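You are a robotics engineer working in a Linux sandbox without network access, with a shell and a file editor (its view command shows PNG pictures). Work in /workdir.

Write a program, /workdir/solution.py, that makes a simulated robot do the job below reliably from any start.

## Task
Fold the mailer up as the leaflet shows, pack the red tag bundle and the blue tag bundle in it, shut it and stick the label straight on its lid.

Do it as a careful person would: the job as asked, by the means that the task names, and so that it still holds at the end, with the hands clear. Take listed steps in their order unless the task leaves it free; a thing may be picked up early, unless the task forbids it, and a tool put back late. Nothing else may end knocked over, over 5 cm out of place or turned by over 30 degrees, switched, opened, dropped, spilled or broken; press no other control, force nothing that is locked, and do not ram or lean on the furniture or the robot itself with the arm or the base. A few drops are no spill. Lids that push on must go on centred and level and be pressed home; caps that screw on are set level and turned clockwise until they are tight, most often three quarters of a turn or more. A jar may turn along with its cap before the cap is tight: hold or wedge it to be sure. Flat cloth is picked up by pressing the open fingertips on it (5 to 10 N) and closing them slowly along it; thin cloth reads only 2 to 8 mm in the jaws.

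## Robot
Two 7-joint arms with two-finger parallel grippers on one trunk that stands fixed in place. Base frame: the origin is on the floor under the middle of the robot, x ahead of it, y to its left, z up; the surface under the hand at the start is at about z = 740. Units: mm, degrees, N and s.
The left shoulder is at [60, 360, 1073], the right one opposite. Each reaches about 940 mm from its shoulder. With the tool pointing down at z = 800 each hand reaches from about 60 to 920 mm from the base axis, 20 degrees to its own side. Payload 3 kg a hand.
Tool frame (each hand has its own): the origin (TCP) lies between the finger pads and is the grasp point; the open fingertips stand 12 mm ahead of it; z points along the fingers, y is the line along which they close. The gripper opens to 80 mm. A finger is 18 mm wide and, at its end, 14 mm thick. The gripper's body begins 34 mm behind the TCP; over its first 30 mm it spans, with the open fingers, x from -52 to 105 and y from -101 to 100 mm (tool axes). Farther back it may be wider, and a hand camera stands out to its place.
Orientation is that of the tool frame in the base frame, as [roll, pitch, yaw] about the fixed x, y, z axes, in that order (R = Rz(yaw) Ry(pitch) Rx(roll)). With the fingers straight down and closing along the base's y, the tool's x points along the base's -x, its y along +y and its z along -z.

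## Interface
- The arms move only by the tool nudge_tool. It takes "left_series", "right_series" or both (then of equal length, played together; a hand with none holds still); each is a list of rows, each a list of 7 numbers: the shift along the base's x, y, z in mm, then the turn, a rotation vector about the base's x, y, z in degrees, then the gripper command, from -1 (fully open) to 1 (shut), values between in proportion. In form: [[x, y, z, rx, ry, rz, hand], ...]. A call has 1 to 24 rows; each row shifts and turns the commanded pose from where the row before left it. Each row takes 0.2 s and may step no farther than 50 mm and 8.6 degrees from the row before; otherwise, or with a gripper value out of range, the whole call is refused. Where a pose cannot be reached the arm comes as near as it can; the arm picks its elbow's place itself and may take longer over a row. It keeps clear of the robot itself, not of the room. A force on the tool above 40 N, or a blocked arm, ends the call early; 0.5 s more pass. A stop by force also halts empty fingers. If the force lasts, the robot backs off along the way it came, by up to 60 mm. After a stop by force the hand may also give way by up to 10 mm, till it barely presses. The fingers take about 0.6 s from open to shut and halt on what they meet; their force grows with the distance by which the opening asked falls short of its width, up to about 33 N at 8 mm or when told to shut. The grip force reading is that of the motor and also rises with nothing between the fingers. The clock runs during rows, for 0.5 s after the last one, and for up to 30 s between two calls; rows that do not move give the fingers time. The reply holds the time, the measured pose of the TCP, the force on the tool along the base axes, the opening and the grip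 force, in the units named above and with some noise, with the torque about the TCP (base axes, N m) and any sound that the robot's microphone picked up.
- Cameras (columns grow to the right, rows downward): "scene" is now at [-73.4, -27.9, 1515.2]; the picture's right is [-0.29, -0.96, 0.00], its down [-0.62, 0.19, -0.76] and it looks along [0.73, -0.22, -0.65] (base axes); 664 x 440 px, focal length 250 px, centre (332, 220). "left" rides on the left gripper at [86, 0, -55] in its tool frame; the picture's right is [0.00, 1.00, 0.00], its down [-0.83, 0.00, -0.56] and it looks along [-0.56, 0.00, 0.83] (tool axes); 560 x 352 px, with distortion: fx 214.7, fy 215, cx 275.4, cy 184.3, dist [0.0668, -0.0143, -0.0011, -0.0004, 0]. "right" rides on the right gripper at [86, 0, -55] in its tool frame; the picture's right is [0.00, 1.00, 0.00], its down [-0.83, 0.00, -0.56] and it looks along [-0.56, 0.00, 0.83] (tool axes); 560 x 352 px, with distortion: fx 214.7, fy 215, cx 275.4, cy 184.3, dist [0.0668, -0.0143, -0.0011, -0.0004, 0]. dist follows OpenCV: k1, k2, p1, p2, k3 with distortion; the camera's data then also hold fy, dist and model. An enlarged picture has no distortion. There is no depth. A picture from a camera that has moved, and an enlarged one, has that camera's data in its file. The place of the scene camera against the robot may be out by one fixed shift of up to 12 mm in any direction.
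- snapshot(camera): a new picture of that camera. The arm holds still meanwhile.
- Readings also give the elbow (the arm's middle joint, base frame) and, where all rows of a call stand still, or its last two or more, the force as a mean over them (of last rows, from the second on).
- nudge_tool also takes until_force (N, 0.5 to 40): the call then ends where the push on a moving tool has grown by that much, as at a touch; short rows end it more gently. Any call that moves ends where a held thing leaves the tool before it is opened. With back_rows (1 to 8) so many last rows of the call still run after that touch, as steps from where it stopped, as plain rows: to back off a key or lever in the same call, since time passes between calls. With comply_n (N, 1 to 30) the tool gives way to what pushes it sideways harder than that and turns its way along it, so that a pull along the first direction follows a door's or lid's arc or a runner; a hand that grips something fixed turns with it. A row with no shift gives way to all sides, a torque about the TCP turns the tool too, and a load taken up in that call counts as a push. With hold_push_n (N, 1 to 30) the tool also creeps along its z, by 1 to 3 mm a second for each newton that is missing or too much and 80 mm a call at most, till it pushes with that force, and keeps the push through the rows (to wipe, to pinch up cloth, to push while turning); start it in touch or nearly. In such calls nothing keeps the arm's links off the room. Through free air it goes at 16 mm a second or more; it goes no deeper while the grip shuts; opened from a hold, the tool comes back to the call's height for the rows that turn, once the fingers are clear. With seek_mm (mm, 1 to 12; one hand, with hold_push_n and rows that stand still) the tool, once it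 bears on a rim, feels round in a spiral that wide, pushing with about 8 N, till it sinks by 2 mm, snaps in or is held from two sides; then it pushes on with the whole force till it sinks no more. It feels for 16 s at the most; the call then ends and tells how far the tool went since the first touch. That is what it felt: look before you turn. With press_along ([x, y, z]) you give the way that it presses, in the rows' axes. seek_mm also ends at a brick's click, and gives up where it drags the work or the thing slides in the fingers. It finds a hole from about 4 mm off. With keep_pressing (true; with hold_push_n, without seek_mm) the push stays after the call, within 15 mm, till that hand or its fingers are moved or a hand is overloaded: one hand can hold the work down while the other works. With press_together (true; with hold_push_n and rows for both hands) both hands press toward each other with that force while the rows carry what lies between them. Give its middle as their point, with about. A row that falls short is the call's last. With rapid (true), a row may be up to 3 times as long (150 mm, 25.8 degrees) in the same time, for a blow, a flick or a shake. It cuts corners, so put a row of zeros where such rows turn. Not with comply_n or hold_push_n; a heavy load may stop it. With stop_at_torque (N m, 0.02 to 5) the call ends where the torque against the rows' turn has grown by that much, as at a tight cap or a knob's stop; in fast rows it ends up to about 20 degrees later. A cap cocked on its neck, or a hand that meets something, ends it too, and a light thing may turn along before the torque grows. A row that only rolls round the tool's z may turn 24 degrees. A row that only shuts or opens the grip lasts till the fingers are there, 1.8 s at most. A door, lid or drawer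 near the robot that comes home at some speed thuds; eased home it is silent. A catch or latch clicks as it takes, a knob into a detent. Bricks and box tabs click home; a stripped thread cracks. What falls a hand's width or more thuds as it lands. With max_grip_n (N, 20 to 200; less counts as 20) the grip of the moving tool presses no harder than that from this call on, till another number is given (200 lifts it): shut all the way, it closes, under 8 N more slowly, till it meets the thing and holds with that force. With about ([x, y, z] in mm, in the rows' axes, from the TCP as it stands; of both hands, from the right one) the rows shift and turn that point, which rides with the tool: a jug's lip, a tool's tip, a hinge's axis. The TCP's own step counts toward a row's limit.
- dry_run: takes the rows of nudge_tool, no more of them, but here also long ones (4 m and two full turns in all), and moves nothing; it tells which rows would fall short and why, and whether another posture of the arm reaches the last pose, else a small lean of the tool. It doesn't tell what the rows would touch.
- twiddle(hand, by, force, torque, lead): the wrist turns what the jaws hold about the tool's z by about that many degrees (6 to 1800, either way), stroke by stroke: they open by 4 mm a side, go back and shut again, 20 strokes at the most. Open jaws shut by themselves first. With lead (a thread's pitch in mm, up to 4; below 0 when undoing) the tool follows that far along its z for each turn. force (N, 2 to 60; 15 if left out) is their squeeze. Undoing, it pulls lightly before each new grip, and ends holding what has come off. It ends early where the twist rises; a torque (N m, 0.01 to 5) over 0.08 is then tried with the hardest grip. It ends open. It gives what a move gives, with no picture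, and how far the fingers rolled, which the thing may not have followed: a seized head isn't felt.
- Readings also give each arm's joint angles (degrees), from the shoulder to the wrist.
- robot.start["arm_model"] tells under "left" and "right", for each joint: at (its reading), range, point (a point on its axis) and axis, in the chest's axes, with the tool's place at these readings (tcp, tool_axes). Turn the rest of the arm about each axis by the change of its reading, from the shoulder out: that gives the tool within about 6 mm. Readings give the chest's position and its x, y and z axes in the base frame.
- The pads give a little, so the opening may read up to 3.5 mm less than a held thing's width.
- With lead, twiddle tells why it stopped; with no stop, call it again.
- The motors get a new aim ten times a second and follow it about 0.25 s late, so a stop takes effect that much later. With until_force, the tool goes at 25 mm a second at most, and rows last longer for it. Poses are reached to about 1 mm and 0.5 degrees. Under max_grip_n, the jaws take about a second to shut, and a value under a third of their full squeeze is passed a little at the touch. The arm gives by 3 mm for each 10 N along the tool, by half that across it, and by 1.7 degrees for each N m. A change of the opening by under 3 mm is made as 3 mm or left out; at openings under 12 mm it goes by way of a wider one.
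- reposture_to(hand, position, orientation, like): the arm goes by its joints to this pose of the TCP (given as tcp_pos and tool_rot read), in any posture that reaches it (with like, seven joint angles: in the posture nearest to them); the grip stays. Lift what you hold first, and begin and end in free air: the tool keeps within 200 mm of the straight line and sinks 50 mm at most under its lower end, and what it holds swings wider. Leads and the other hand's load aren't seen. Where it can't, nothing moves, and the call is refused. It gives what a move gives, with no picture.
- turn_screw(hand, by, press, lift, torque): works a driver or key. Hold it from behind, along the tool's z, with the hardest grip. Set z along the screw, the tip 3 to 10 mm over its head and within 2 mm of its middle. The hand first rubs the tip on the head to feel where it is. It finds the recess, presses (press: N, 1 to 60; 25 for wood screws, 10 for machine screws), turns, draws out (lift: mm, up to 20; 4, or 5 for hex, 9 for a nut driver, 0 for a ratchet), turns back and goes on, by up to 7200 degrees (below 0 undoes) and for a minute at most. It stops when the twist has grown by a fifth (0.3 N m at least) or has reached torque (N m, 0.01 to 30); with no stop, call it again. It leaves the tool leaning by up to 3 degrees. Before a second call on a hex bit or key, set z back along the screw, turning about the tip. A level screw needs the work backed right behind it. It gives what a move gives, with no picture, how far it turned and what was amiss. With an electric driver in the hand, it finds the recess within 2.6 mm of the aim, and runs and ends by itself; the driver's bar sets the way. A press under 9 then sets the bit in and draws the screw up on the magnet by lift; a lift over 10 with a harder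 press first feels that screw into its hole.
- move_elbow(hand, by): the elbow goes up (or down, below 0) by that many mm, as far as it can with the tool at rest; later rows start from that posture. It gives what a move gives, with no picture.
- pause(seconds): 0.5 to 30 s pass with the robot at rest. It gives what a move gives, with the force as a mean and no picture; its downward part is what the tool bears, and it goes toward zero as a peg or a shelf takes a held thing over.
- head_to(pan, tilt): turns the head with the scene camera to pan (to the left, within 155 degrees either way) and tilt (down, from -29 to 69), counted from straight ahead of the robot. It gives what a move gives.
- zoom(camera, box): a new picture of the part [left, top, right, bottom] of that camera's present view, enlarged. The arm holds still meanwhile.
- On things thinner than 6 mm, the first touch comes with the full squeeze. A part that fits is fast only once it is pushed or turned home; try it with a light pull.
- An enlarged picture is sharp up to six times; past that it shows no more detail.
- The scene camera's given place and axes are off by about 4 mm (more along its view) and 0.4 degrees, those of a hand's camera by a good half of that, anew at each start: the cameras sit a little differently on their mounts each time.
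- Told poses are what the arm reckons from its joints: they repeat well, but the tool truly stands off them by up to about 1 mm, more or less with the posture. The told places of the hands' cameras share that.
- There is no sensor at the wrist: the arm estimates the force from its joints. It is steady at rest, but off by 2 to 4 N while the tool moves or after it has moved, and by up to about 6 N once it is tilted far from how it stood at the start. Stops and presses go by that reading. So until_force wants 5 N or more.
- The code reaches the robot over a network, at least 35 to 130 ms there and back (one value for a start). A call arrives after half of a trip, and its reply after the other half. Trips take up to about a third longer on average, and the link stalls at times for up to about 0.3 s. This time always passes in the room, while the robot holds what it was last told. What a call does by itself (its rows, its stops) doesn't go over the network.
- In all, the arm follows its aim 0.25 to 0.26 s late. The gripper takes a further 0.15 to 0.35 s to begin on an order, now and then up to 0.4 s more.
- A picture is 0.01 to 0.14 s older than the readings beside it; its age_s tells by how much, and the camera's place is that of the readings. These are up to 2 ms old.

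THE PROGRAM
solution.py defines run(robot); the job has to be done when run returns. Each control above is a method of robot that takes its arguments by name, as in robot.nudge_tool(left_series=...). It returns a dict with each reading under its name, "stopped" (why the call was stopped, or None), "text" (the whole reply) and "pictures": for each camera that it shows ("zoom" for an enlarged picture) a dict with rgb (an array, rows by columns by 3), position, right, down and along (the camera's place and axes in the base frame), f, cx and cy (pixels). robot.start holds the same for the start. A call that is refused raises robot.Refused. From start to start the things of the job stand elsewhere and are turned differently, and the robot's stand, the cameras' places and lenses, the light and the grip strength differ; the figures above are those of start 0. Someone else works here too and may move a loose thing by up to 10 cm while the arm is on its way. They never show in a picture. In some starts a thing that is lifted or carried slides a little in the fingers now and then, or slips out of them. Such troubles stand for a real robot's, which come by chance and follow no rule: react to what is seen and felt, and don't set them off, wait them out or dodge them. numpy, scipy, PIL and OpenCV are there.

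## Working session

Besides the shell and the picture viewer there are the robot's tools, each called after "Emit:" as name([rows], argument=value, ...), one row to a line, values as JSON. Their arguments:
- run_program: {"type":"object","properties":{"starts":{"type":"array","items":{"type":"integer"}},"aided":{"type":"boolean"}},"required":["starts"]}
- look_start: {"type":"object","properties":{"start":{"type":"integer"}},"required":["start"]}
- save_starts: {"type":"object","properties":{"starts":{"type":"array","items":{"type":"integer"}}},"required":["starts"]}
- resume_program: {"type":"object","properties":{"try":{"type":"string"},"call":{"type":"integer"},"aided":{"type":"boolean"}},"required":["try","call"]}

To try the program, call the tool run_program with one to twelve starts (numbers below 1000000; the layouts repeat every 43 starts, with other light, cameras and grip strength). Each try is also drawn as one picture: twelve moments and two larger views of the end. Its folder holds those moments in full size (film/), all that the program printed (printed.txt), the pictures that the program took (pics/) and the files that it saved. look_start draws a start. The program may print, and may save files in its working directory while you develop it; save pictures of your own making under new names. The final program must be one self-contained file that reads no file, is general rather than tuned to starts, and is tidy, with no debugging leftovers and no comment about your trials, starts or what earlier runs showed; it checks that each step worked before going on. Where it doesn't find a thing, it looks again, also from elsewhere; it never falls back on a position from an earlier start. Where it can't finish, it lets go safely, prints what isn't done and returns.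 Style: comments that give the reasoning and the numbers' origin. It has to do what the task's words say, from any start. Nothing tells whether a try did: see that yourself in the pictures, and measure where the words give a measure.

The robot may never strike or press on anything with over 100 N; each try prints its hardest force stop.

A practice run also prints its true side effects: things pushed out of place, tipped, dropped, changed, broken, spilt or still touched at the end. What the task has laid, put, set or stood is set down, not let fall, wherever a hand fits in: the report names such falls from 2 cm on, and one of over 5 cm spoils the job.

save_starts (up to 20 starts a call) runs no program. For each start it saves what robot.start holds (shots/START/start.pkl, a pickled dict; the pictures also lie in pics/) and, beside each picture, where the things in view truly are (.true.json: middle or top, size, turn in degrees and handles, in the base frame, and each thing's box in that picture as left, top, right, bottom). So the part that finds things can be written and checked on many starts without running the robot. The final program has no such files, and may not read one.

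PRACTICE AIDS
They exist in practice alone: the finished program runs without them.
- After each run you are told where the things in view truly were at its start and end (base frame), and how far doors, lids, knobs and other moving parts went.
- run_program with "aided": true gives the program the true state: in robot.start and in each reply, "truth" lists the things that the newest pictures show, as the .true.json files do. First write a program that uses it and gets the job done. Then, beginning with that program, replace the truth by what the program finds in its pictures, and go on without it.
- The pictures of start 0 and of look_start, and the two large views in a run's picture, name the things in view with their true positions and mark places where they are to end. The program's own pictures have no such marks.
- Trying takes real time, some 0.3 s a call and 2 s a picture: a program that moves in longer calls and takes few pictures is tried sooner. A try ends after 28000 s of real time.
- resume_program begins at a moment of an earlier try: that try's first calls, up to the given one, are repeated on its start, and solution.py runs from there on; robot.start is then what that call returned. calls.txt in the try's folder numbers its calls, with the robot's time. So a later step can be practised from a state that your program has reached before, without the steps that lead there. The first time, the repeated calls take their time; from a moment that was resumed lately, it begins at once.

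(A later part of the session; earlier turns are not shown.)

```bash
cd /workdir; sed -n 1,290p src/e_job.py
```

```text
# ------------------------------------------------------------------ the job

REST = {'left': (470, 470), 'right': (470, -370)}
# Joint angles that lead reposture_to into the wanted posture. The arms are mirror images, so one
# set serves both. They come from the arm model, chosen to keep the joints off their limits.
AT_REST = (-12, -10, 0, 140, 0, 50, -12)
AT_TUCK = (21, 15, 2, 124, 38, 26, -82)
AT_ANCHOR = (-5, 46, 29, 105, 35, 40, -119)
SIDE = {'right': 1, 'left': -1}
OTHER = {'right': 'left', 'left': 'right'}
GRIP_X = 50.0       # the front wall and the tuck flap are pinched this far from the middle
BUNDLE_GRIP = 20    # N; the lightest grip that the robot offers


class Bench:
    """What is known about the table, and the ways to find out."""

    def __init__(self, robot):
        self.arms = Arms(robot)
        self.box, self.folds, self.bundles = None, {}, {}
        self.edge = self.leaflet = self.label = self.whole_view = None

    def rest(self, hand, height=290):
        self.arms.swing_to(hand, Pose((*REST[hand], TABLE + height), downward(-X), 80), AT_REST)

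    def overview(self):
        """The work area from the head; hands that are 460 mm up hide none of it."""
        for hand in HANDS:
            self.rest(hand, 460)
        if self.whole_view is None:
            self.arms.call('head_to', pan=0, tilt=48)
            self.whole_view = self.arms.look('scene')
        return self.arms.zoom(self.whole_view, np.array([580, -40, TABLE]), 680)

    def hand_views(self):
        """Pictures from both hands that cover the work area between them."""
        for hand, y, camera in (('left', 330, Y), ('right', -330, -Y), ('left', 330, -X), ('right', -330, -X)):
            self.rest(hand)
            self.arms.go(hand, Pose((500, y, TABLE + 290), downward(camera), 80))
            view = self.arms.look(hand)
            self.rest(hand)
            yield view

    def seek(self, what, see, view=None):
        """The first thing that `see` finds, from the head or else from the hands."""
        found = see(view or self.overview())
        views = self.hand_views()
        while not found:
            view = next(views, None)
            if view is None:
                raise Trouble(f'the {what} is nowhere to be seen')
            found = see(view)
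        return found

    def seek_blank(self, view=None):
        self.box = self.seek('flat mailer', lambda v: see_blank(v, self.edge), view).frame

    def seek_bundle(self, colour, view=None):
        # Farther left than the left hand's resting place stand other red and blue things.
        self.bundles[colour] = self.seek(colour + ' bundle', lambda v: next(
            (frame for frame in see_bundles(v, colour, self.edge) if frame.y < 560), None), view)

    def survey(self):
        view = self.overview()
        self.edge = self.seek("table's edge", see_edge, view)
        self.leaflet = see_leaflet(view, self.edge)
        self.seek_blank(view)
        self.label = self.seek('label', see_label, view)
        for colour in ('red', 'blue'):
            self.seek_bundle(colour, view)
        # The head's camera may be out by 20 mm, a hand's by a quarter of that.
        self.edge = see_edge(next(self.hand_views())) or self.edge

    def calibrate(self):
        """Find how each hand's camera sits, from the flat blank seen with the hand turned two ways."""
        views = []
        self.rest('right')
        for hand in HANDS:
            for camera in (-SIDE[hand] * Y, -X):
                self.arms.go(hand, [Pose(self.box(0, 40, 170) + 30 * camera, downward(camera), 80)] * 2)
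                views.append(self.arms.look(hand))
            self.rest(hand)
        fit = Fit(views, MAILER, self.box, mounts=('left', 'left', 'right', 'right'))
        if fit.support < 600 or fit.bare > .02:
            raise Trouble('the blank did not lie still for the cameras')
        self.box = fit.frame
        self.arms.mounts.update(fit.mounts)

    def measure(self, hand, **loose):
        """Bring the mailer's place and the named folds up to date from where that hand is."""
        loose = {name.replace('_', ' '): spread for name, spread in loose.items()}
        # A fold that has been worked is known to a few degrees; an untouched one is flat.
        loose = {**{name: 3 for name in self.folds}, **loose}
        folds = {name: self.folds.get(name, 0) for name in loose}
        fit = Fit([self.arms.look(hand)], MAILER, self.box, folds, loose, reaches=(24, 12, 6, 3, 2))
        if fit.support < 40 or fit.bare > .1:
            raise Trouble('the mailer is not as it should be by now')
        self.box, self.folds = fit.frame, fit.folds
        return fit


class Bundles(Bench):
    """Moving the tag bundles."""

    def bundle_grip(self, bundle, offset):
        """The left hand's grip across a bundle, `offset` from its middle toward the camera's end."""
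        bearing = np.degrees(np.arctan2(*(bundle.origin - SHOULDER['left'])[1::-1]))
        # The last joint is in the middle of its range with the camera 140 degrees round from the arm.
        camera = heading(bearing + 140 + wrap(bundle.yaw - bearing - 140, 180))
        for lean in (0, 8, 15, 22):     # a far bundle is reached with the wrist leaning back
            axes = downward(camera, camera * np.sign(camera @ -heading(bearing)), lean)
            pose = Pose(bundle(0, 0, 5 + TIP * cos(lean) + 9 * sin(lean)) + camera * offset, axes, 70)
            if max(stretch('left', pose), stretch('left', pose.raised(120))) < 700:
                break
        return pose

    def holds_bundle(self):
        return 32 < self.arms.opening('left') < 46

    def take_bundle(self, colour, offset):
        """Pick it up; gives the grip as it would be with the bundle lying at the base's origin."""
        arms = self.arms
        for _ in range(5):
            arms.settle('left', self.bundle_grip(self.bundles[colour], offset).raised(120))
            near = [frame for frame in see_bundles(arms.look('left'), colour, self.edge)
                    if frame.gap(self.bundles[colour], 0) < 150]
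            if not near:
                self.seek_bundle(colour)
                continue
            moved, self.bundles[colour] = near[0].gap(self.bundles[colour], 0), near[0]
            if moved > 25:      # look once more from right above it
                continue
            grip = self.bundle_grip(near[0], offset)
            arms.go('left', [grip.raised(70), grip.raised(30)])
            arms.go('left', [grip] * 2, step=10)
            arms.grip('left', 0, 5, max_grip_n=BUNDLE_GRIP)
            if self.holds_bundle():
                yaw = near[0].yaw + 180 * (grip.axes[:, 0] @ near[0].way(1, 0) < 0)
                own = Frame(near[0].x, near[0].y, yaw)
                return Pose(own.to_own(grip.place), own.axes.T @ grip.axes, 0)
            self.drop_grip(70)
        raise Trouble(f'the {colour} bundle could not be gripped')

    @staticmethod
    def carrying(grip, frame, height):
        """The hand's pose that has the bundle at that frame, with its underside so high."""
        return Pose(frame.to_base(grip.place) + Z * height, frame.axes @ grip.axes, 0)

    def drop_grip(self, opening):
        self.arms.grip('left', opening)
        self.arms.go('left', self.arms.aim['left'].raised(120), max_grip_n=200)

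    def park_bundles(self):
        """Set both bundles down along the table's edge, to the left of where the mailer is folded."""
        slots = [Frame(self.edge + 52, y, 90) for y in (490, 380)]
        for colour, slot in zip(sorted(self.bundles, key=lambda c: self.bundles[c].gap(slots[1], 0)), slots):
            for _ in range(4):
                grip = self.take_bundle(colour, 0)
                # Low, so that a slip is harmless, but over the other bundle; first to the edge, then along it.
                way = [self.arms.aim['left'].raised(26),
                       self.carrying(grip, Frame(slot.x, min(self.bundles[colour].y, slot.y), 90), 26),
                       self.carrying(grip, slot, 26)]
                self.arms.go('left', way, step=30)
                if self.holds_bundle():
                    self.arms.go('left', [self.carrying(grip, slot, .5)] * 2, step=6)
                    self.drop_grip(60)
                    self.bundles[colour] = slot
                    break
                self.drop_grip(60)
                self.seek_bundle(colour)
            else:
                raise Trouble(f'the {colour} bundle keeps slipping out')

    def pack(self, colour, x):
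        """Lay a bundle on the mailer's floor, lengthwise from front to back, at that x."""
        arms, box = self.arms, self.box
        # Gripped near its front end, the hand stays clear of the lid.
        grip = self.take_bundle(colour, 30)
        at = lambda x, y, z: self.carrying(grip, Frame(*box(x, y)[:2], box.yaw - 90), z)
        arms.go('left', [arms.aim['left'].raised(26), at(-190, -30, 26), at(-150, -70, 80), at(x, -57, 80)], step=30)
        arms.go('left', [at(x, -37, 65), at(x, 3, 65), at(x, 3, 22)], step=20)
        arms.go('left', [at(x, 3, 8.5)] * 2, step=5)
        arms.grip('left', 45)
        arms.go('left', [at(x, 3, 62).opened(45), at(x, -57, 82).opened(45), at(-150, -77, 110).opened(45)], max_grip_n=200)


def front_pinch(box, fold, opening=0, height=0, tip=0):
    """The right hand's pinch on the front wall; `tip` raises the floor about the back crease."""
    crease = box(GRIP_X, DEPTH - 2 * DEPTH * cos(tip), height + 2 * DEPTH * sin(tip))
    return Section(crease, box.way(0, 1), box.way(1, 0)).arc(47, fold, fold - 90, opening)


def tuck_pinch(box, hand, fold, opening=0, height=0, back=0, lag=0, pitch=14, x=GRIP_X):
    """A pinch 40 mm up the tuck flap, with the back wall and the lid in one plane at `fold`.

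    The flap trails that plane by `lag` degrees; `back` withdraws the hand along the flap.
    """
    s = SIDE[hand]
    section = Section(box(s * x, DEPTH, height), box.way(0, -1), box.way(s, 0))
    u = -(WALL + LID) * cos(fold) - (40 + back) * cos(fold - lag)
    h = (WALL + LID) * sin(fold) + (40 + back) * sin(fold - lag)
    return section.pose(u, h + HALF_CARD, fold - lag - 90, opening, pitch=pitch)


def holder(box, hand, opening=0, height=0):
    """The pinch that holds the lid upright, with the wrist leaning away from the other hand."""
    return tuck_pinch(box, hand, 90.5, opening, height, lag=-3.5, pitch=25)


def ear_pose(box, hand, end, wall, fold, radius, height, opening, across=0, ahead=0, yaw=None, pitch=0):
    """A tool point (see Section.pose) on an ear, `radius` from its crease and `height` up the wall.

    `end` is 1 for the back wall and -1 for the front one, which stands at `wall` degrees.
    """
    s, yaw = SIDE[hand], fold if yaw is None else yaw
    up = box.way(0, end * cos(wall), sin(wall))
    along = lambda a: box.way(s * cos(a), -end * sin(wall) * sin(a), cos(wall) * sin(a))
    axes = tool_axes(-up * cos(pitch) - along(yaw) * sin(pitch), end * along(yaw))
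    point = box(85 * s, DEPTH * end, HALF_CARD) + up * height + along(fold) * radius
    return Pose(point - along(yaw - 90) * across - axes[:, 2] * ahead, axes, opening)


def wall_grip(box, hand, opening=0, height=44):
    return Pose(box(85 * SIDE[hand], -8, height), downward(box.way(0, -1)), opening)


class Folding(Bundles):
    """Folding the blank into an open box.

    A crease keeps about two thirds of what it is bent beyond 14 degrees, so whatever has to
    stand by itself is bent well past its place and then let back.
    """

    def pinches(self, hand, what):
        if not 1.5 < self.arms.opening(hand) < 6:       # the card reads 2.8 mm, empty jaws 0
            raise Trouble(f'the {hand} hand has not got the {what}')

    def stations(self):
        """Where the mailer lies for the first folds, for its right side and for its left side."""
        # 590 mm out, both arms work round it with room to spare; the lid leans back by up to 150 mm.
        x = min(590, self.leaflet - 150)
        # The right hand reaches 335 mm to the right of the mailer, the feeder 75 mm left of the label.
        y = max(0, self.label.y + 370)
        return Frame(490 + (self.edge - 285) * .35, y, -22), Frame(x, y + 50, -72), Frame(x, y - 50, -108)

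    def slide_blank(self, goal, near, straight):
        """Drag the blank with one fingertip pair of each hand until it is that near to the goal."""
        arms = self.arms
        for _ in range(12):
            middle, target = self.box(0, 40), goal(0, 40)     # 105 mm round this point there is card all over
            way, twist = target - middle, wrap(goal.yaw - self.box.yaw)
            if abs(way[0]) < near and abs(way[1]) < 2 * near and abs(twist) < straight:
                return
            # The card lags the fingers by a tenth of the way and a quarter of the turn.
            length = np.linalg.norm(way)
            way *= 1 + min(.1 * length + 4, 12) / max(length, 4)
            twist = np.clip(1.25 * twist + 8 * np.sign(twist) * (abs(twist) > 4), -70, 70) * (abs(twist) > straight / 2)

            def hands(shares, z):
                return {hand: [Pose(middle + way * t - SIDE[hand] * 105 * heading(90 + twist * (t - .5)) + Z * z,
                                    downward(-SIDE[hand] * Y, -SIDE[hand] * Y, 15), 0) for t in shares] for hand in HANDS}

            arms.move(**hands([0, 0], 150))
            if self.follow_blank() > 15:        # it has been moved meanwhile
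                continue
            arms.move(**hands([0, 0], 23))
            arms.sync(*HANDS)
            arms.move(**hands([0, 0], 14.3), step=3)      # 2.5 mm into the card presses with about 8 N
            with contextlib.suppress(Trouble):      # a stroke that is cut short only leaves more for the next
                arms.move(**hands(steps(0, 1, 8 / (length + 105 * abs(np.radians(twist)) + 1)), 14.3))
            arms.move(**{hand: arms.aim[hand].raised(10) for hand in HANDS}, step=4)
            arms.move(**{hand: [arms.aim[hand].raised(125)] * 2 for hand in HANDS})
            turned = Frame(0, 0, self.box.yaw + .75 * twist)
            middle = (arms.aim['left'].place + arms.aim['right'].place) / 2
            self.box = Frame(*(middle - .07 * way - turned.way(0, 40))[:2], turned.yaw)
            self.follow_blank()
        raise Trouble('the blank does not slide into place')

    def follow_blank(self):
        """Find the blank under the raised hands; gives how far it lay from where it was thought to."""
        views, guess = [self.arms.look(hand) for hand in HANDS], self.box
        start, _ = search(views[0], views[0].card - views[0].table.astype(float), MAILER, {}, guess, 120, 40)
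        fit = Fit(views, MAILER, start)
        if fit.support > 200 and fit.bare < .04:
            self.box = fit.frame
        else:
            self.seek_blank()
        return self.box.gap(guess)

    def bring_to_edge(self):
```

```bash
cd /workdir; sed -n 290,540p src/e_job.py
```

```text
    def bring_to_edge(self):
        """A flat card cannot be pinched off the table, so slide its front wall out over the edge."""
        # It sweeps a circle of 240 mm radius when it turns, so it is turned where the table is clear.
        clear = Frame(self.edge + 130, 40, self.box.yaw)
        if abs(wrap(self.box.yaw + 90)) > 25:
            self.slide_blank(Frame(*clear(0, -40)[:2], clear.yaw), 40, 180)
            self.slide_blank(Frame(clear.x - 40, clear.y, -90), 60, 30)
        # 35 mm of overhang suits the finger; a front edge farther out than 380 mm leaves the wrist no room.
        self.slide_blank(Frame(min(self.edge - 35, 380) + 111, 94, -90), 7, 7)

    def front_wall(self):
        """Hook the front wall up from below, pinch it, crease it, and take the blank to the first station."""
        arms, box = self.arms, self.box
        section = Section(box(GRIP_X, DEPTH), box.way(0, 1), box.way(1, 0))
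        hook = lambda fold, out=0: section.arc(165 + out, fold, -27, 46, -23, TIP - 15)
        hold = lambda z, y=88: Pose(box(-48, y, z), downward(box.way(0, -1), box.way(0, 1), 35), 80)
        arms.swing_to('left', hold(200, 140), (-22, 56, 50, 105, -25, 72, 30))
        arms.swing_to('right', hook(-1, 25).raised(170), (15, 40, 40, 133, -105, 40, 52))
        arms.move(left=[hold(26)] * 2, right=[hook(-1, 25)] * 2)
        arms.sync(*HANDS)
        arms.move(left=[hold(13)] * 2, right=[hook(-1)] * 2, step=6)
        # With the back wall held down, floor and front wall rise as one, till the jaws can close on them.
        arms.go('right', [hook(fold) for fold in steps(-1, 58, 3)])
        arms.go('right', [front_pinch(box, 63, 20, tip=56)] + [front_pinch(box, 63, tip=56)] * 4)
        self.pinches('right', 'front wall')
        arms.wait(3)
        arms.go('right', [front_pinch(box, 63, tip=tip) for tip in steps(56, 30, 5)])
        arms.go('left', [hold(40, 98), hold(200, 140)])
        self.rest('left')
        # Set the floor down on the table; the last 3 degrees slowly, as a pinched crease is stiff.
        box = Frame(max(box.x, self.edge + 110), box.y, box.yaw)
        arms.go('right', [front_pinch(box, 70, tip=tip) for tip in (30, *steps(30, 3, 5), *steps(3, 0, .75))], step=15)
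        arms.go('right', [front_pinch(box, fold) for fold in (*steps(70, 126, 5), *steps(126, 80, 6))])
        self.box, self.folds = self.stations()[0], {'front': 80, 'back': 25, 'lid': 0, 'tuck': 0}
        arms.go('right', [front_pinch(box.toward(self.box, t), 80, height=1) for t in steps(0, 1, .08)], step=20)
        self.pinches('right', 'front wall')

    def take_lid(self):
        """The first fold has left the back wall and the lid some 25 degrees up: pinch the tuck flap there."""
        arms = self.arms
        arms.swing_to('left', tuck_pinch(self.box, 'left', 24, back=60, lag=-15).raised(120), (10, 40, 0, 110, 60, 90, -60))
        arms.grip('left', 80)
        self.measure('left', back=8)
        at = lambda *rest, **options: tuck_pinch(self.box, 'left', 24, *rest, lag=-10, **options)
        arms.go('left', [at(80, back=60), at(80)])
        arms.grip('left', 0)
        self.pinches('left', 'tuck flap')

    def crease_front(self):
        """The hand cannot roll far enough with the wall pinched, so one fingertip lays it nearly flat."""
        arms, box = self.arms, self.box

        def push(fold, x=-20):
            u, h = -42 * cos(fold) - HALF_CARD * sin(fold), 42 * sin(fold) + HALF_CARD * (1 - cos(fold))
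            return Section(box(x, -DEPTH), box.way(0, 1), box.way(1, 0)).pose(u, h, 0, 30, -15, TIP)

        arms.go('right', [front_pinch(box, 75)] + [front_pinch(box, 75, 30)] * 3 + [push(62, GRIP_X), push(62)])
        arms.go('right', [push(fold) for fold in (*steps(62, 125, 6), *steps(125, 152, 3))])
        for fold in (158, 164, 170):    # from 140 degrees on the ears bear on the side flaps and give slowly
            arms.go('right', [push(fold - 3), push(fold)])
            arms.wait(2)
        arms.go('right', [push(fold) for fold in steps(170, 72, 7)] + [front_pinch(box, 86, 30)])
        arms.grip('right', 0)
        self.pinches('right', 'front wall')
        self.folds.update({'front': 87, 'right front ear': -30, 'left front ear': -30})

    def back_wall(self):
        """Raise the back wall by the tuck flap, on the way to the second station, and crease it there."""
        arms, start, goal = self.arms, self.box, self.stations()[1]
        arms.go('left', [tuck_pinch(start, 'left', fold, height=-1, lag=np.interp(fold, (24, 36), (-10, 0)))
                         for fold in steps(24, 55, 4)])
        way = [(Frame(*start.toward(goal, t * t).origin[:2], start.toward(goal, t).yaw), 55 + 35 * t)
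               for t in steps(0, 1, .07)]
        arms.move(left=[tuck_pinch(box, 'left', fold) for box, fold in way],
                  right=[front_pinch(box, 86, height=1) for box, _ in way], step=20)
        self.pinches('left', 'tuck flap')
        arms.wait(2)
        # Ease the crease's spring off, or it would tip the box backward once the front is free.
        arms.go('left', [tuck_pinch(goal, 'left', 83, height=-1), tuck_pinch(goal, 'left', 76, height=-2, lag=-7)])
        self.box, self.folds['back'] = goal, 76
        arms.go('right', [front_pinch(goal, 86)] + [front_pinch(goal, 86, 40)] * 3 + [front_pinch(goal, 86, 40).backed(45)])
        arms.go('right', [self.over_flap('right', 150)] * 2)
        self.measure('right', right_front_ear=20, left_front_ear=20)
        arms.settle('right', self.over_flap('right', 24))
        arms.go('right', [self.over_flap('right', 12)] * 2, step=4)
        x = -self.box.to_own(arms.pose('left').place)[0]
        at = lambda fold, opening=0: tuck_pinch(self.box, 'left', fold, opening, x=x,
                                                lag=np.interp(fold, (76, 90, 100, 149), (-7, 0, 0, 14)))
        arms.go('left', [at(fold) for fold in steps(76, 149, 5)])
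        arms.wait(4)
        arms.go('left', [at(fold) for fold in steps(149, 90, 5)] + [at(90, 30)] * 3 + [holder(self.box, 'left', 30)])
        arms.go('left', [holder(self.box, 'left')] * 4 + [holder(self.box, 'left', height=-1)])
        self.pinches('left', 'tuck flap')
        self.folds['back'] = 90
        arms.go('right', self.over_flap('right', 30))

    def over_flap(self, hand, height):
        """Over the end of that side's flat flap, looking at the box; at 12 mm the fingertips hold it down."""
        s = SIDE[hand]
        return Pose(self.box(180 * s, 0, height), downward(self.box.way(s, 0)), 56)

    def inspect_side(self, hand, **loose):
        self.arms.go(hand, [self.over_flap(hand, 150)] * 2)
        return self.measure(hand, **loose)

    def ears(self, hand):
        """Turn that side's two ears in; the other hand holds the lid."""
        arms, s = self.arms, SIDE[hand]
        self.inspect_side(hand)
        box = self.box

        def push(fold):
            # The outer finger pushes the back ear. The pitch keeps the hand off the lid and its wing.
            by = lambda folds, values: np.interp(fold, folds, values)
            opening = by((0, 20, 60, 90, 130), (80, 62, 72, 72, 28))
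            return ear_pose(box, hand, 1, 88, fold, by((0, 90, 130), (42, 43, 42)), by((0, 20, 45), (24, 32, 36)), opening,
                            opening / 2 - by((90, 130), (HALF_CARD, 7)), 8, np.clip(fold, 0, 90),
                            by((0, 20, 45, 60, 90, 130), (34, 37, 27, 20, 19, 22)))

        outside = push(-18).shifted(box.way(60 * s, 0, 45))
        arms.swing_to(hand, outside.raised(120), (10, 45, 20, 110, -30, 70, -40))
        arms.go(hand, outside)
        arms.settle(hand, push(-18))
        arms.go(hand, [push(fold) for fold in steps(-18, 128, 6)])
        arms.wait(4)
        arms.go(hand, [push(fold) for fold in steps(128, 70, 10)] + [push(70).shifted(box.way(10 * s, -30, 90))])
        pinch = lambda fold, opening=0, height=38: ear_pose(box, hand, -1, 90, fold, 35, height, opening)
        arms.go(hand, [pinch(0, 76, 120), pinch(0, 76)])
        arms.grip(hand, 0)
        self.pinches(hand, 'front ear')

        def sweep(fold, height=38):
            # Beyond square, the outer finger's front corner pushes on alone. An ear that stuck out over
            # the side flap would be lifted by it, and would tip the front wall outward.
            corner = ear_pose(box, hand, -1, 90, fold, np.interp(fold, (90, 120), (26, 38)), height, 24, 12 - HALF_CARD, yaw=90)
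            return corner.shifted(box.way(0, 9 - HALF_CARD * cos(fold)))

        arms.go(hand, [pinch(fold) for fold in steps(0, 90, 7)] + [pinch(90, 8), sweep(90), sweep(90)])
        arms.go(hand, [sweep(fold) for fold in steps(90, 152, 6)])
        arms.wait(3)
        arms.go(hand, [sweep(fold) for fold in steps(152, 78, 8)] + [sweep(78, 110)])
        self.folds.update({hand + ' back ear': 75, hand + ' front ear': 88})
        self.inspect_side(hand, **{hand + ' back ear': 15, hand + ' front ear': 15})

    def raise_side(self, hand):
        """Get a finger under that side's flap, while the other hand tips the box, and crease it upward."""
        arms, box, s, other = self.arms, self.box, SIDE[hand], OTHER[hand]
        section = Section(box(WIDTH * s, 0), box.way(-s, 0), box.way(0, -1))
        # Rolled by 35 degrees, the lower finger reaches 24 mm in under an edge that is 30 mm up.
        hook = lambda x: section.pose(WIDTH - x, 30, -35, 76, -38, TIP - 24)
        held = arms.aim[other]
        tipped = lambda deg: held.raised(.5).turned(box(-211 * s, 0), box.way(0, -s), deg)

        def lift(fold):
            opening = np.interp(fold, (25, 50), (76, 24))
            return section.arc(120, fold, -35, opening, -opening / 2, TIP - 24, pitch=np.interp(fold, (30, 70), (0, 10)))

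        arms.swing_to(hand, hook(234).raised(170), (5, 40, 10, 110, -10, 50, -10))
        arms.move(**{hand: hook(234), other: tipped(6.5)})
        arms.go(hand, [hook(205)] * 2, step=8)
        arms.move(**{hand: [lift(fold) for fold in np.linspace(16, 24, 6)],
                     other: [tipped(deg) for deg in steps(6.5, 0, 1.5)] + [held]})
        arms.go(hand, [lift(fold) for fold in steps(24, 82, 4)])
        arms.wait(3)
        arms.go(hand, [lift(fold) for fold in steps(82, 42, 8)] + [lift(38).opened(50), lift(38).opened(50).backed(40)])
        self.folds[hand + ' outer'] = 42
        arms.go(hand, [self.over_flap(hand, 170).shifted(box.way(30 * s, 0))] * 2)
        self.measure(hand, **{hand + ' outer': 15})
        self.pinches(other, 'tuck flap')

    def roll_side(self, hand):
        """Stand the flap up, roll its inner wall over the ears and press its tabs into the floor."""
        arms, box, s = self.arms, self.box, SIDE[hand]
        section = Section(box(WIDTH * s, -8), box.way(-s, 0), box.way(0, -1))
        back = 25 + FINGER      # the inner finger's back does the pushing

        def push(fold, out=0):
            u = -104 * cos(fold) - HALF_CARD * sin(fold) - np.interp(fold, (35, 75), (14, 0)) - out
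            return section.pose(u, HALF_CARD + 104 * sin(fold), -30, 50, back, TIP, pitch=8)

        def over(fold):
            radius = np.interp(fold, (0, 90), (47, 58))
            return section.pose(radius * sin(fold) - HALF_CARD * cos(fold), RIM + radius * cos(fold) + HALF_CARD * sin(fold),
                                np.interp(fold, (0, 80), (-30, 0)), 50, back, TIP, pitch=np.interp(fold, (40, 90), (8, 4)))

        # The outer finger's face stands at u while the inner one sweeps the inner wall down.
        astride = lambda u, z, opening: section.pose(u, z, 0, opening, -opening / 2, TIP, pitch=4)
        # Here z is the height of the wall's top, on which the palm presses.
        home = lambda z, roll, opening=15: section.pose(-HALF_CARD, z, roll, opening, -opening / 2, TIP - 41)
        # The wall's top only fits between front and back wall while these lean out by 1 to 4 degrees.
        held = arms.aim[OTHER[hand]]
        arms.go(OTHER[hand], held.shifted(box.way(0, DEPTH - box.to_own(held.place)[1])))
        arms.go(hand, push(38, 35).raised(70))
        arms.settle(hand, push(38, 35))
        arms.go(hand, [push(fold) for fold in steps(34, 90, 5)] + [over(fold) for fold in steps(0, 90, 7)])
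        arms.go(hand, [astride(-5, 42, 50), astride(-3, 42, 50), astride(-3, 24, 50)], step=4)
        arms.go(hand, [astride(-2, 20, 38)] * 2 + [astride(-2, 18, 26)] * 3)
        if arms.opening(hand) > 30:
            raise Trouble(f'the {hand} inner wall does not go down')
        arms.go(hand, [home(59, 0)] * 4)
        arms.go(hand, [home(55, 0)] * 2 + [home(55, 6.5)] * 2, swing=1)
        arms.go(hand, [home(z, 5) for z in (53, 51, 49, 47, 47, 47)])
        arms.go(hand, [home(60, 3)] * 2 + [home(61, 3, 24)] * 3 + [wall_grip(box, hand, 24)])
        self.folds.update({f'{hand} {name}': 90 for name in ('outer', 'top', 'inner', 'front ear', 'back ear')})

    def leave_tuck(self, hand):
        held = self.arms.aim[hand].opened(40)
        self.arms.go(hand, [held] * 3 + [held.backed(50), held.backed(50).shifted(self.box.way(150 * SIDE[hand], 0, 20))])

    def take_tuck(self, hand):
        arms, at = self.arms, holder(self.box, hand, 60, 1)
        arms.swing_to(hand, at.backed(50).shifted(self.box.way(60 * SIDE[hand], 0, 10)), AT_TUCK)
        arms.go(hand, [at.backed(50), at] + [at.opened(0)] * 4 + [holder(self.box, hand, height=-1)])
        self.pinches(hand, 'tuck flap')

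    def change_sides(self):
        """Take the box by its finished wall to the third station, where the hands swap their roles."""
        arms, start = self.arms, self.box
        arms.go('right', [wall_grip(start, 'right')] * 4)
        self.leave_tuck('left')
        self.box = self.stations()[2]
        arms.go('right', [wall_grip(start.toward(self.box, t), 'right') for t in steps(0, 1, .1)])
        arms.go('right', [wall_grip(self.box, 'right', 30)] * 3 + [wall_grip(self.box, 'right', 30, 90)])
        self.inspect_side('right')
        self.take_tuck('right')

    def wing(self, hand):
        """Turn that side's wing in, with the hand pointing at it from the side; the other hand holds the lid."""
        arms, box, s = self.arms, self.box, SIDE[hand]

        def push(fold, opening, radius=47):
            # The front finger's tip rolls on the wing's outer face: with its back up to 90 degrees, then its pad.
            across, radius = (opening / 2 + FINGER, radius) if fold <= 90 else (opening / 2, radius - FINGER)
            x = 77 + radius * cos(fold) + HALF_CARD * sin(fold) + 9 * sin(25)
            y = 50 - radius * sin(fold) + HALF_CARD * cos(fold)
            return Pose(box(s * x, y + across, 120), tool_axes(box.way(-s * cos(25), 0, -sin(25)), Z), opening).backed(TIP)

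        beyond = lambda fold: push(fold, np.interp(fold, (90, 125, 156), (48, 34, 16)))
        outside = push(-15, 20, 45).shifted(box.way(45 * s, 0))
        arms.swing_to(hand, outside.raised(30), (5, 45, -10, 100, 80, 70, -20))
        arms.go(hand, outside)
        arms.settle(hand, push(-15, 20, 45))
        arms.go(hand, [push(fold, np.interp(fold, (0, 70), (20, 48)), np.interp(fold, (0, 90), (43, 47)))
                       for fold in steps(-15, 90, 8)] + [beyond(fold) for fold in steps(90, 156, 8)])
        arms.wait(2)
        arms.go(hand, [beyond(fold) for fold in steps(156, 91, 10)] + [beyond(91).shifted(box.way(60 * s, 0))])
        self.folds[hand + ' wing'] = 90
```

```bash
cd /workdir; cat src/f_finish.py; cat dev/hook.py; cat dev/b.sh
```

```text
def lid_lines(lid, tuck):
    """(y, z) of the tuck flap's crease and the directions of lid and flap, with the lid `lid` degrees open."""
    along_lid, along_flap = np.array([-cos(lid), sin(lid)]), np.array([-cos(lid - tuck), sin(lid - tuck)])
    return np.array([DEPTH, RIM]) + LID * along_lid, along_lid, along_flap


def flap_pinch(box, lid, tuck, opening=0, distance=40):
    crease, _, along_flap = lid_lines(lid, tuck)
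    y, z = crease + distance * along_flap
    return Section(box(20, 0), box.way(0, -1), box.way(1, 0)).pose(-y, z, 90 - lid + tuck, opening, pitch=10)


def span(box, lid, tuck, on_lid=40, opening=None, roll=None):
    """The rear fingertip on the lid, `on_lid` from the flap's crease, and the front one 32 mm down the flap."""
    crease, along_lid, along_flap = lid_lines(lid, tuck)
    rear = crease - on_lid * along_lid + HALF_CARD * along_lid[::-1] * (1, -1)
    gap = rear - (crease + 32 * along_flap + HALF_CARD * along_flap[::-1] * (1, -1))
    opening = np.hypot(*gap) if opening is None else opening
    roll = np.degrees(np.arctan2(gap[1], gap[0])) if roll is None else roll
    return Section(box(0, 0), box.way(0, -1), box.way(1, 0)).pose(
        -rear[0], rear[1], roll, opening, -opening / 2, TIP + 9 * sin(12), pitch=12)


def label_pinch(frame, y, z, roll, opening=0, x=0):
    """The fingertips at (y, z) of that frame, pointing down and toward +y."""
    return Section(frame(x, 0), frame.way(0, -1), frame.way(1, 0)).pose(-y, z, roll, opening, 0, TIP)


class Job(Folding):
    """Shutting and labelling, and the order of it all."""

    def anchor(self):
        """Hold the box down with the left fingertips on the outer edge of its left wall, clear of the lid."""
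        axes = downward(self.box.way(-1, 0), self.box.way(-1, 0), 42)
        at = lambda z: Pose(self.box(-WIDTH - HALF_CARD, 0, z), axes, 76).backed(TIP)
        self.arms.swing_to('left', at(130).shifted(self.box.way(-40, 0)), AT_ANCHOR)
        self.arms.settle('left', at(68))
        self.arms.go('left', [at(48)] * 2, step=3)      # presses with about 15 N

    def weigh_anchor(self):
        self.arms.go('left', [self.arms.aim['left'].raised(z) for z in (22, 112)])

    def crease_tuck(self):
        """Fold the tuck flap forward. The lid leans back meanwhile, which spares the wrist that much roll."""
        arms = self.arms
        self.anchor()
        box = self.box
        arms.swing_to('right', flap_pinch(box, 90, 0, distance=110), AT_TUCK)
        arms.go('right', [flap_pinch(box, 90, 0, 60, 90), flap_pinch(box, 90, 0, 60)])
        arms.grip('right', 0)
        self.pinches('right', 'tuck flap')
        arms.go('right', [flap_pinch(box, 90 + 50 * fold / 107, fold) for fold in steps(0, 107, 7)])
        arms.wait(2)
        arms.go('right', [flap_pinch(box, np.interp(fold, (62, 107), (90, 140)), fold) for fold in steps(107, 62, 7)]
                + [flap_pinch(box, 90, 62, 30)] * 3 + [flap_pinch(box, 96, 62, 50, 85)])
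        self.folds.update(lid=-12, tuck=59)
        self.weigh_anchor()

    def shut(self):
        """Draw the lid forward, bend the tuck flap in between two fingertips, feed it behind the front wall."""
        arms = self.arms
        self.anchor()
        box = self.box
        pull = lambda lid: span(box, lid, 60, 9, 80, -15)
        arms.swing_to('right', pull(114).raised(70), (18, 32, 0, 92, 16, 60, -65))
        arms.go('right', [pull(lid) for lid in (114, *steps(114, 43, 5))])
        arms.go('right', [span(box, 42, 45, opening=80), span(box, 42, 45)])
        arms.go('right', [span(box, np.interp(tuck, (45, 110), (42, 35)), tuck) for tuck in steps(45, 110, 6)])
        arms.go('right', [span(box, lid, 110) for lid in steps(35, 24, 2)])
        # The flap's tip is in. The front finger swings off it while the rear one keeps the lid down.
        wide = span(box, 24, 110).opening + 14
        arms.go('right', [span(box, 24, 110, opening=wide, roll=roll) for roll in (15, 5, -5, -15, -25)])
        press = lambda lid: span(box, lid, 110, opening=np.interp(lid, (8, 24), (20, wide)), roll=np.interp(lid, (4, 24), (0, -25)))
        arms.go('right', [press(lid) for lid in (*steps(24, 8, 3), *steps(8, -4, 2))])
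        arms.go('right', [press(0).raised(15), press(0).raised(100)])
        self.folds.update(lid=90, tuck=90)
        self.weigh_anchor()

    def take_label(self):
        arms = self.arms
        grip = label_pinch(self.label, -30, 83.5, 58, 30)
        arms.swing_to('right', grip.backed(60).raised(30), (73, 65, -66, 119, 162, 6, -179))
        arms.settle('right', grip.backed(40))
        arms.go('right', [grip] * 2, step=15)
        arms.grip('right', 0, 5)
        arms.go('right', [label_pinch(self.label, 42.5 - 73 * cos(a), 83.5 + 73 * sin(a), 58) for a in (15, 30, 45)], step=5)
        arms.go('right', label_pinch(self.label, -20, 190, 58), step=10)

    def stick_label(self):
        arms, box = self.arms, self.box

        def press(x, z, opening=46, lean=35):
            axes = downward(box.way(-1, 0), box.way(-1, 0), lean)
            return Pose(box(x, 0, z) - axes[:, 0] * 9 * (lean > 0), axes, opening).backed(TIP)

        lay = lambda a, up=0: label_pinch(box, 42.5 - 73 * cos(a), 59.5 + 73 * sin(a) + up, 58, 0, 20.5)
        arms.go('right', [lay(37, 70), lay(37, 15)])
        arms.swing_to('left', press(-70, 130), AT_ANCHOR)
        arms.settle('left', press(-70, 68))
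        arms.go('left', [press(-70, 54)] * 2, step=3)
        arms.go('right', [lay(a) for a in steps(40, 11, 3)])
        last = lay(11)
        upper = last.axes[:, 1] * np.sign(last.axes[2, 1])
        arms.go('right', [last.shifted(upper * w / 2).opened(w) for w in (0, 4, 8, 12, 16, 16, 16)])
        arms.go('right', arms.aim['right'].shifted(box.way(0, -30)), step=2)
        arms.go('right', [arms.aim['right'].shifted(box.way(x, -10, z)) for x, z in ((0, 55), (150, 95))])
        arms.go('left', press(-70, 72))
        for x, opening in ((5, 46), (35, 46), (35, 0), (5, 0)):
            arms.go('left', press(x, 70, opening, 0))
            arms.settle('left', press(x, 70, opening, 0))
            arms.go('left', [press(x, 56, opening, 0)] * 3 + [press(x, 70, opening, 0)], step=3)
        arms.go('left', [press(-60, 180, 80, 0)] * 2)

    def fold_up(self):
        self.bring_to_edge()
        self.calibrate()
        self.front_wall()
        self.take_lid()
        self.crease_front()
        self.back_wall()
        for hand in ('right', 'left'):
            self.ears(hand)
            self.raise_side(hand)
            self.roll_side(hand)
            if hand == 'right':
                self.change_sides()
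        self.arms.go('left', wall_grip(self.box, 'left', 24, 90))
        self.inspect_side('left')
        self.wing('left')
        self.leave_tuck('right')
        self.take_tuck('left')
        self.inspect_side('right')
        self.wing('right')
        self.leave_tuck('left')
        self.crease_tuck()

    def run(self):
        self.survey()
        self.park_bundles()
        self.fold_up()
        self.rest('right')
        self.rest('left')
        for colour, x in (('blue', 30), ('red', -30)):
            self.pack(colour, x)
        self.shut()
        self.rest('left')
        self.take_label()
        self.stick_label()


def run(robot):
    Job(robot).run()


# ---- development hook
from PIL import Image
import pickle, sys
np.set_printoptions(precision=1, suppress=True, linewidth=160)
VERBOSE = 1
def _short(n): return ''.join(w[0] for w in n.split()[1:]).upper()
def _abbr(n): return ''.join(w[0] for w in n.split()).upper()
class Spy:
    def __init__(s, r): s.r = r; s.T = {}; s.fresh = {}; s.start = r.start; s.Refused = r.Refused; s.n = 0; s.pic = None; s.npic = 0
    def __getattr__(s, name):
        def f(**k):
            r = getattr(s.r, name)(**k); s.n += 1
            if name in ('snapshot', 'zoom'):
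                s.fresh = {x['name']: x for x in r.get('truth', [])}; s.T.update(s.fresh); s.npic += 1
            odd = [l[:120] for l in r['text'].split('\n') if any(w in l for w in ('stopped in', 'heard', 'out of reach', 'short'))]
            if odd and VERBOSE: print('   !%d' % s.n, odd)
            return r
        return f
def _err(f, t): return '%.1f,%.1f,%.1f' % (*(f.axes.T @ (np.array([*t['centre'][:2], TABLE]) - f.origin))[:2], wrap(t['yaw'] - f.yaw, 180))
def _folds(spy): return ' '.join('%s=%.0f' % (_short(n), x['now']) for n, x in sorted(spy.fresh.items()) if abs(x.get('now', 0)) > 2.5 and n.startswith('mailer'))
def instrument(job, spy):
    def wrapm(n):
        f = getattr(job, n)
        def w(*a, **k):
            r = f(*a, **k); t = spy.T.get('mailer'); tag = '%d %s%s' % (spy.n, n, ' ' + a[0][0] if a and isinstance(a[0], str) else '')
            if n == 'survey':
                print(tag, 'edge %.0f leaf %.0f' % (job.edge, job.leaflet), *[k[0] + ':' + _err(fr, spy.T[k]) for k, fr in (('mailer', job.box), ('label', job.label), ('red tag bundle', job.bundles['red']), ('blue tag bundle', job.bundles['blue'])) if k in spy.T])
            elif n == 'measure':
                print(' ', tag, 'err', t and _err(job.box, t), 'n%d b%.2f' % (r.support, r.bare), ' '.join('%s~%.0f' % (_abbr(k), job.folds[k.replace('_', ' ')]) for k in [x.replace('_', ' ') for x in k]), '|', _folds(spy))
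            elif n == 'follow_blank': print(' ', tag, job.box, 'd%.0f' % r, t and _err(job.box, t))
            elif n == 'calibrate': print(tag, t and _err(job.box, t), *job.arms.mounts.values())
            elif n == 'take_bundle': t = spy.T.get(a[0] + ' tag bundle'); print(' ', tag, t and _err(job.bundles[a[0]], t), 'w%.1f' % job.arms.opening('left'))
            else: print(tag, *(['q', np.round(job.arms.reply['right_joint angles'])] if n in ('crease_tuck', 'take_label', 'shut') else []))
            pickle.dump({k: v for k, v in job.__dict__.items() if k in ('edge', 'leaflet', 'folds')} | dict(box=(job.box.x, job.box.y, job.box.yaw), label=(job.label.x, job.label.y, job.label.yaw), bundles={c: (b.x, b.y, b.yaw) for c, b in job.bundles.items()}, mounts={k: v.tolist() for k, v in job.arms.mounts.items()}, aim={h: (p.place.tolist(), p.axes.tolist(), p.opening) for h, p in job.arms.aim.items()}), open('state_%03d_%s.pkl' % (spy.n, n), 'wb'))
            return r
        setattr(job, n, w)
    for n in 'survey take_bundle park_bundles follow_blank calibrate measure front_wall take_lid crease_front back_wall ears raise_side roll_side change_sides wing crease_tuck pack shut take_label stick_label'.split(): wrapm(n)
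def restore(job, st):
    job.edge, job.leaflet, job.folds = st['edge'], st['leaflet'], st['folds']
    job.box, job.label = Frame(*st['box']), Frame(*st['label']); job.bundles = {c: Frame(*b) for c, b in st['bundles'].items()}
    job.arms.mounts = {k: np.array(v) for k, v in st['mounts'].items()}
    job.arms.aim = {h: Pose(p, np.array(a), o) for h, (p, a, o) in st['aim'].items()}
def run(robot):
    spy = Spy(robot); job = Job(spy); instrument(job, spy)
    try: MAIN(job)
    except Trouble as e:
        import traceback
        print('TROUBLE', spy.n, e, [(f.name, f.lineno) for f in traceback.extract_tb(e.__traceback__) if f.name not in ('w', 'run', 'MAIN', 'go', 'move')])
        for h in HANDS: print(h, job.box and job.box.to_own(job.arms.pose(h).place), job.arms.force(h), job.arms.opening(h), np.round(job.arms.reply[h + '_joint angles']))
        for c in ('scene', 'left', 'right'): Image.fromarray(spy.snapshot(camera=c)['pictures'][c]['rgb']).save('p_end_%s.png' % c); print(_folds(spy))
def MAIN(job): job.run()
def peek(job, name=None, cams=('right',), r=200, hs='lr'):
    a = job.arms; spy = a.robot; o = []
    for h in HANDS:
        if h[0] in hs: o.append('%s %s e%s F%s w%.1f' % (h[0], job.box.to_own(a.pose(h).place), (a.pose(h).place - a.aim[h].place) @ job.box.axes, a.force(h) @ job.box.axes, a.opening(h)))
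    F = {}
    for c in cams:
        if c == 'scene':
            if job.whole_view is None: job.whole_view = a.look('scene')
            v = a.zoom(job.whole_view, job.box(0, 0, 60), r)
        else: v = a.look(c)
        F.update(spy.fresh)
        if name: Image.fromarray(v.data['rgb']).save('p_%s_%s.png' % (name, c[0]))
    spy.fresh = F; t = F.get('mailer')
    print('  >', name, *o, '\n      ', _folds(spy), t and '@%s t%.0f' % (_err(job.box, t), t['tilt']))
def trace(job, cams=('right',), hs='r', only=None):
    f = job.arms.move; n = [0]
    def w(*a, **k):
        try: f(*a, **k)
        finally:
            n[0] += 1
            if only is None or n[0] in only: peek(job, 't%02d' % n[0], cams, hs=hs)
    job.arms.move = w
#!/bin/bash
# b.sh                      : src + hook
# b.sh RUN CALL "code"      : resume with the state saved at that call
cd /workdir; cat src/[a-y]_*.py dev/hook.py > solution.py
if [ -n "$1" ]; then python3 - "$@" <<'P'
import sys,glob,pickle
f=sorted(glob.glob(f'/workdir/runs/{sys.argv[1]}_*/state_{int(sys.argv[2]):03d}_*.pkl'))[-1]; st=pickle.load(open(f,'rb'))
import numpy as np
def plain(x):
    if isinstance(x,dict): return {k:plain(v) for k,v in x.items()}
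    if isinstance(x,(list,tuple)): return [plain(v) for v in x]
    return 1e9 if x==np.inf else float(x)
open('/workdir/solution.py','a').write('def MAIN(job):\n    restore(job,%r)\n    job.arms.robot.n=%s\n'%(plain(st),sys.argv[2])+''.join('    '+l+'\n' for l in sys.argv[3].split('\n')))
P
fi
python3 -m py_compile solution.py
```

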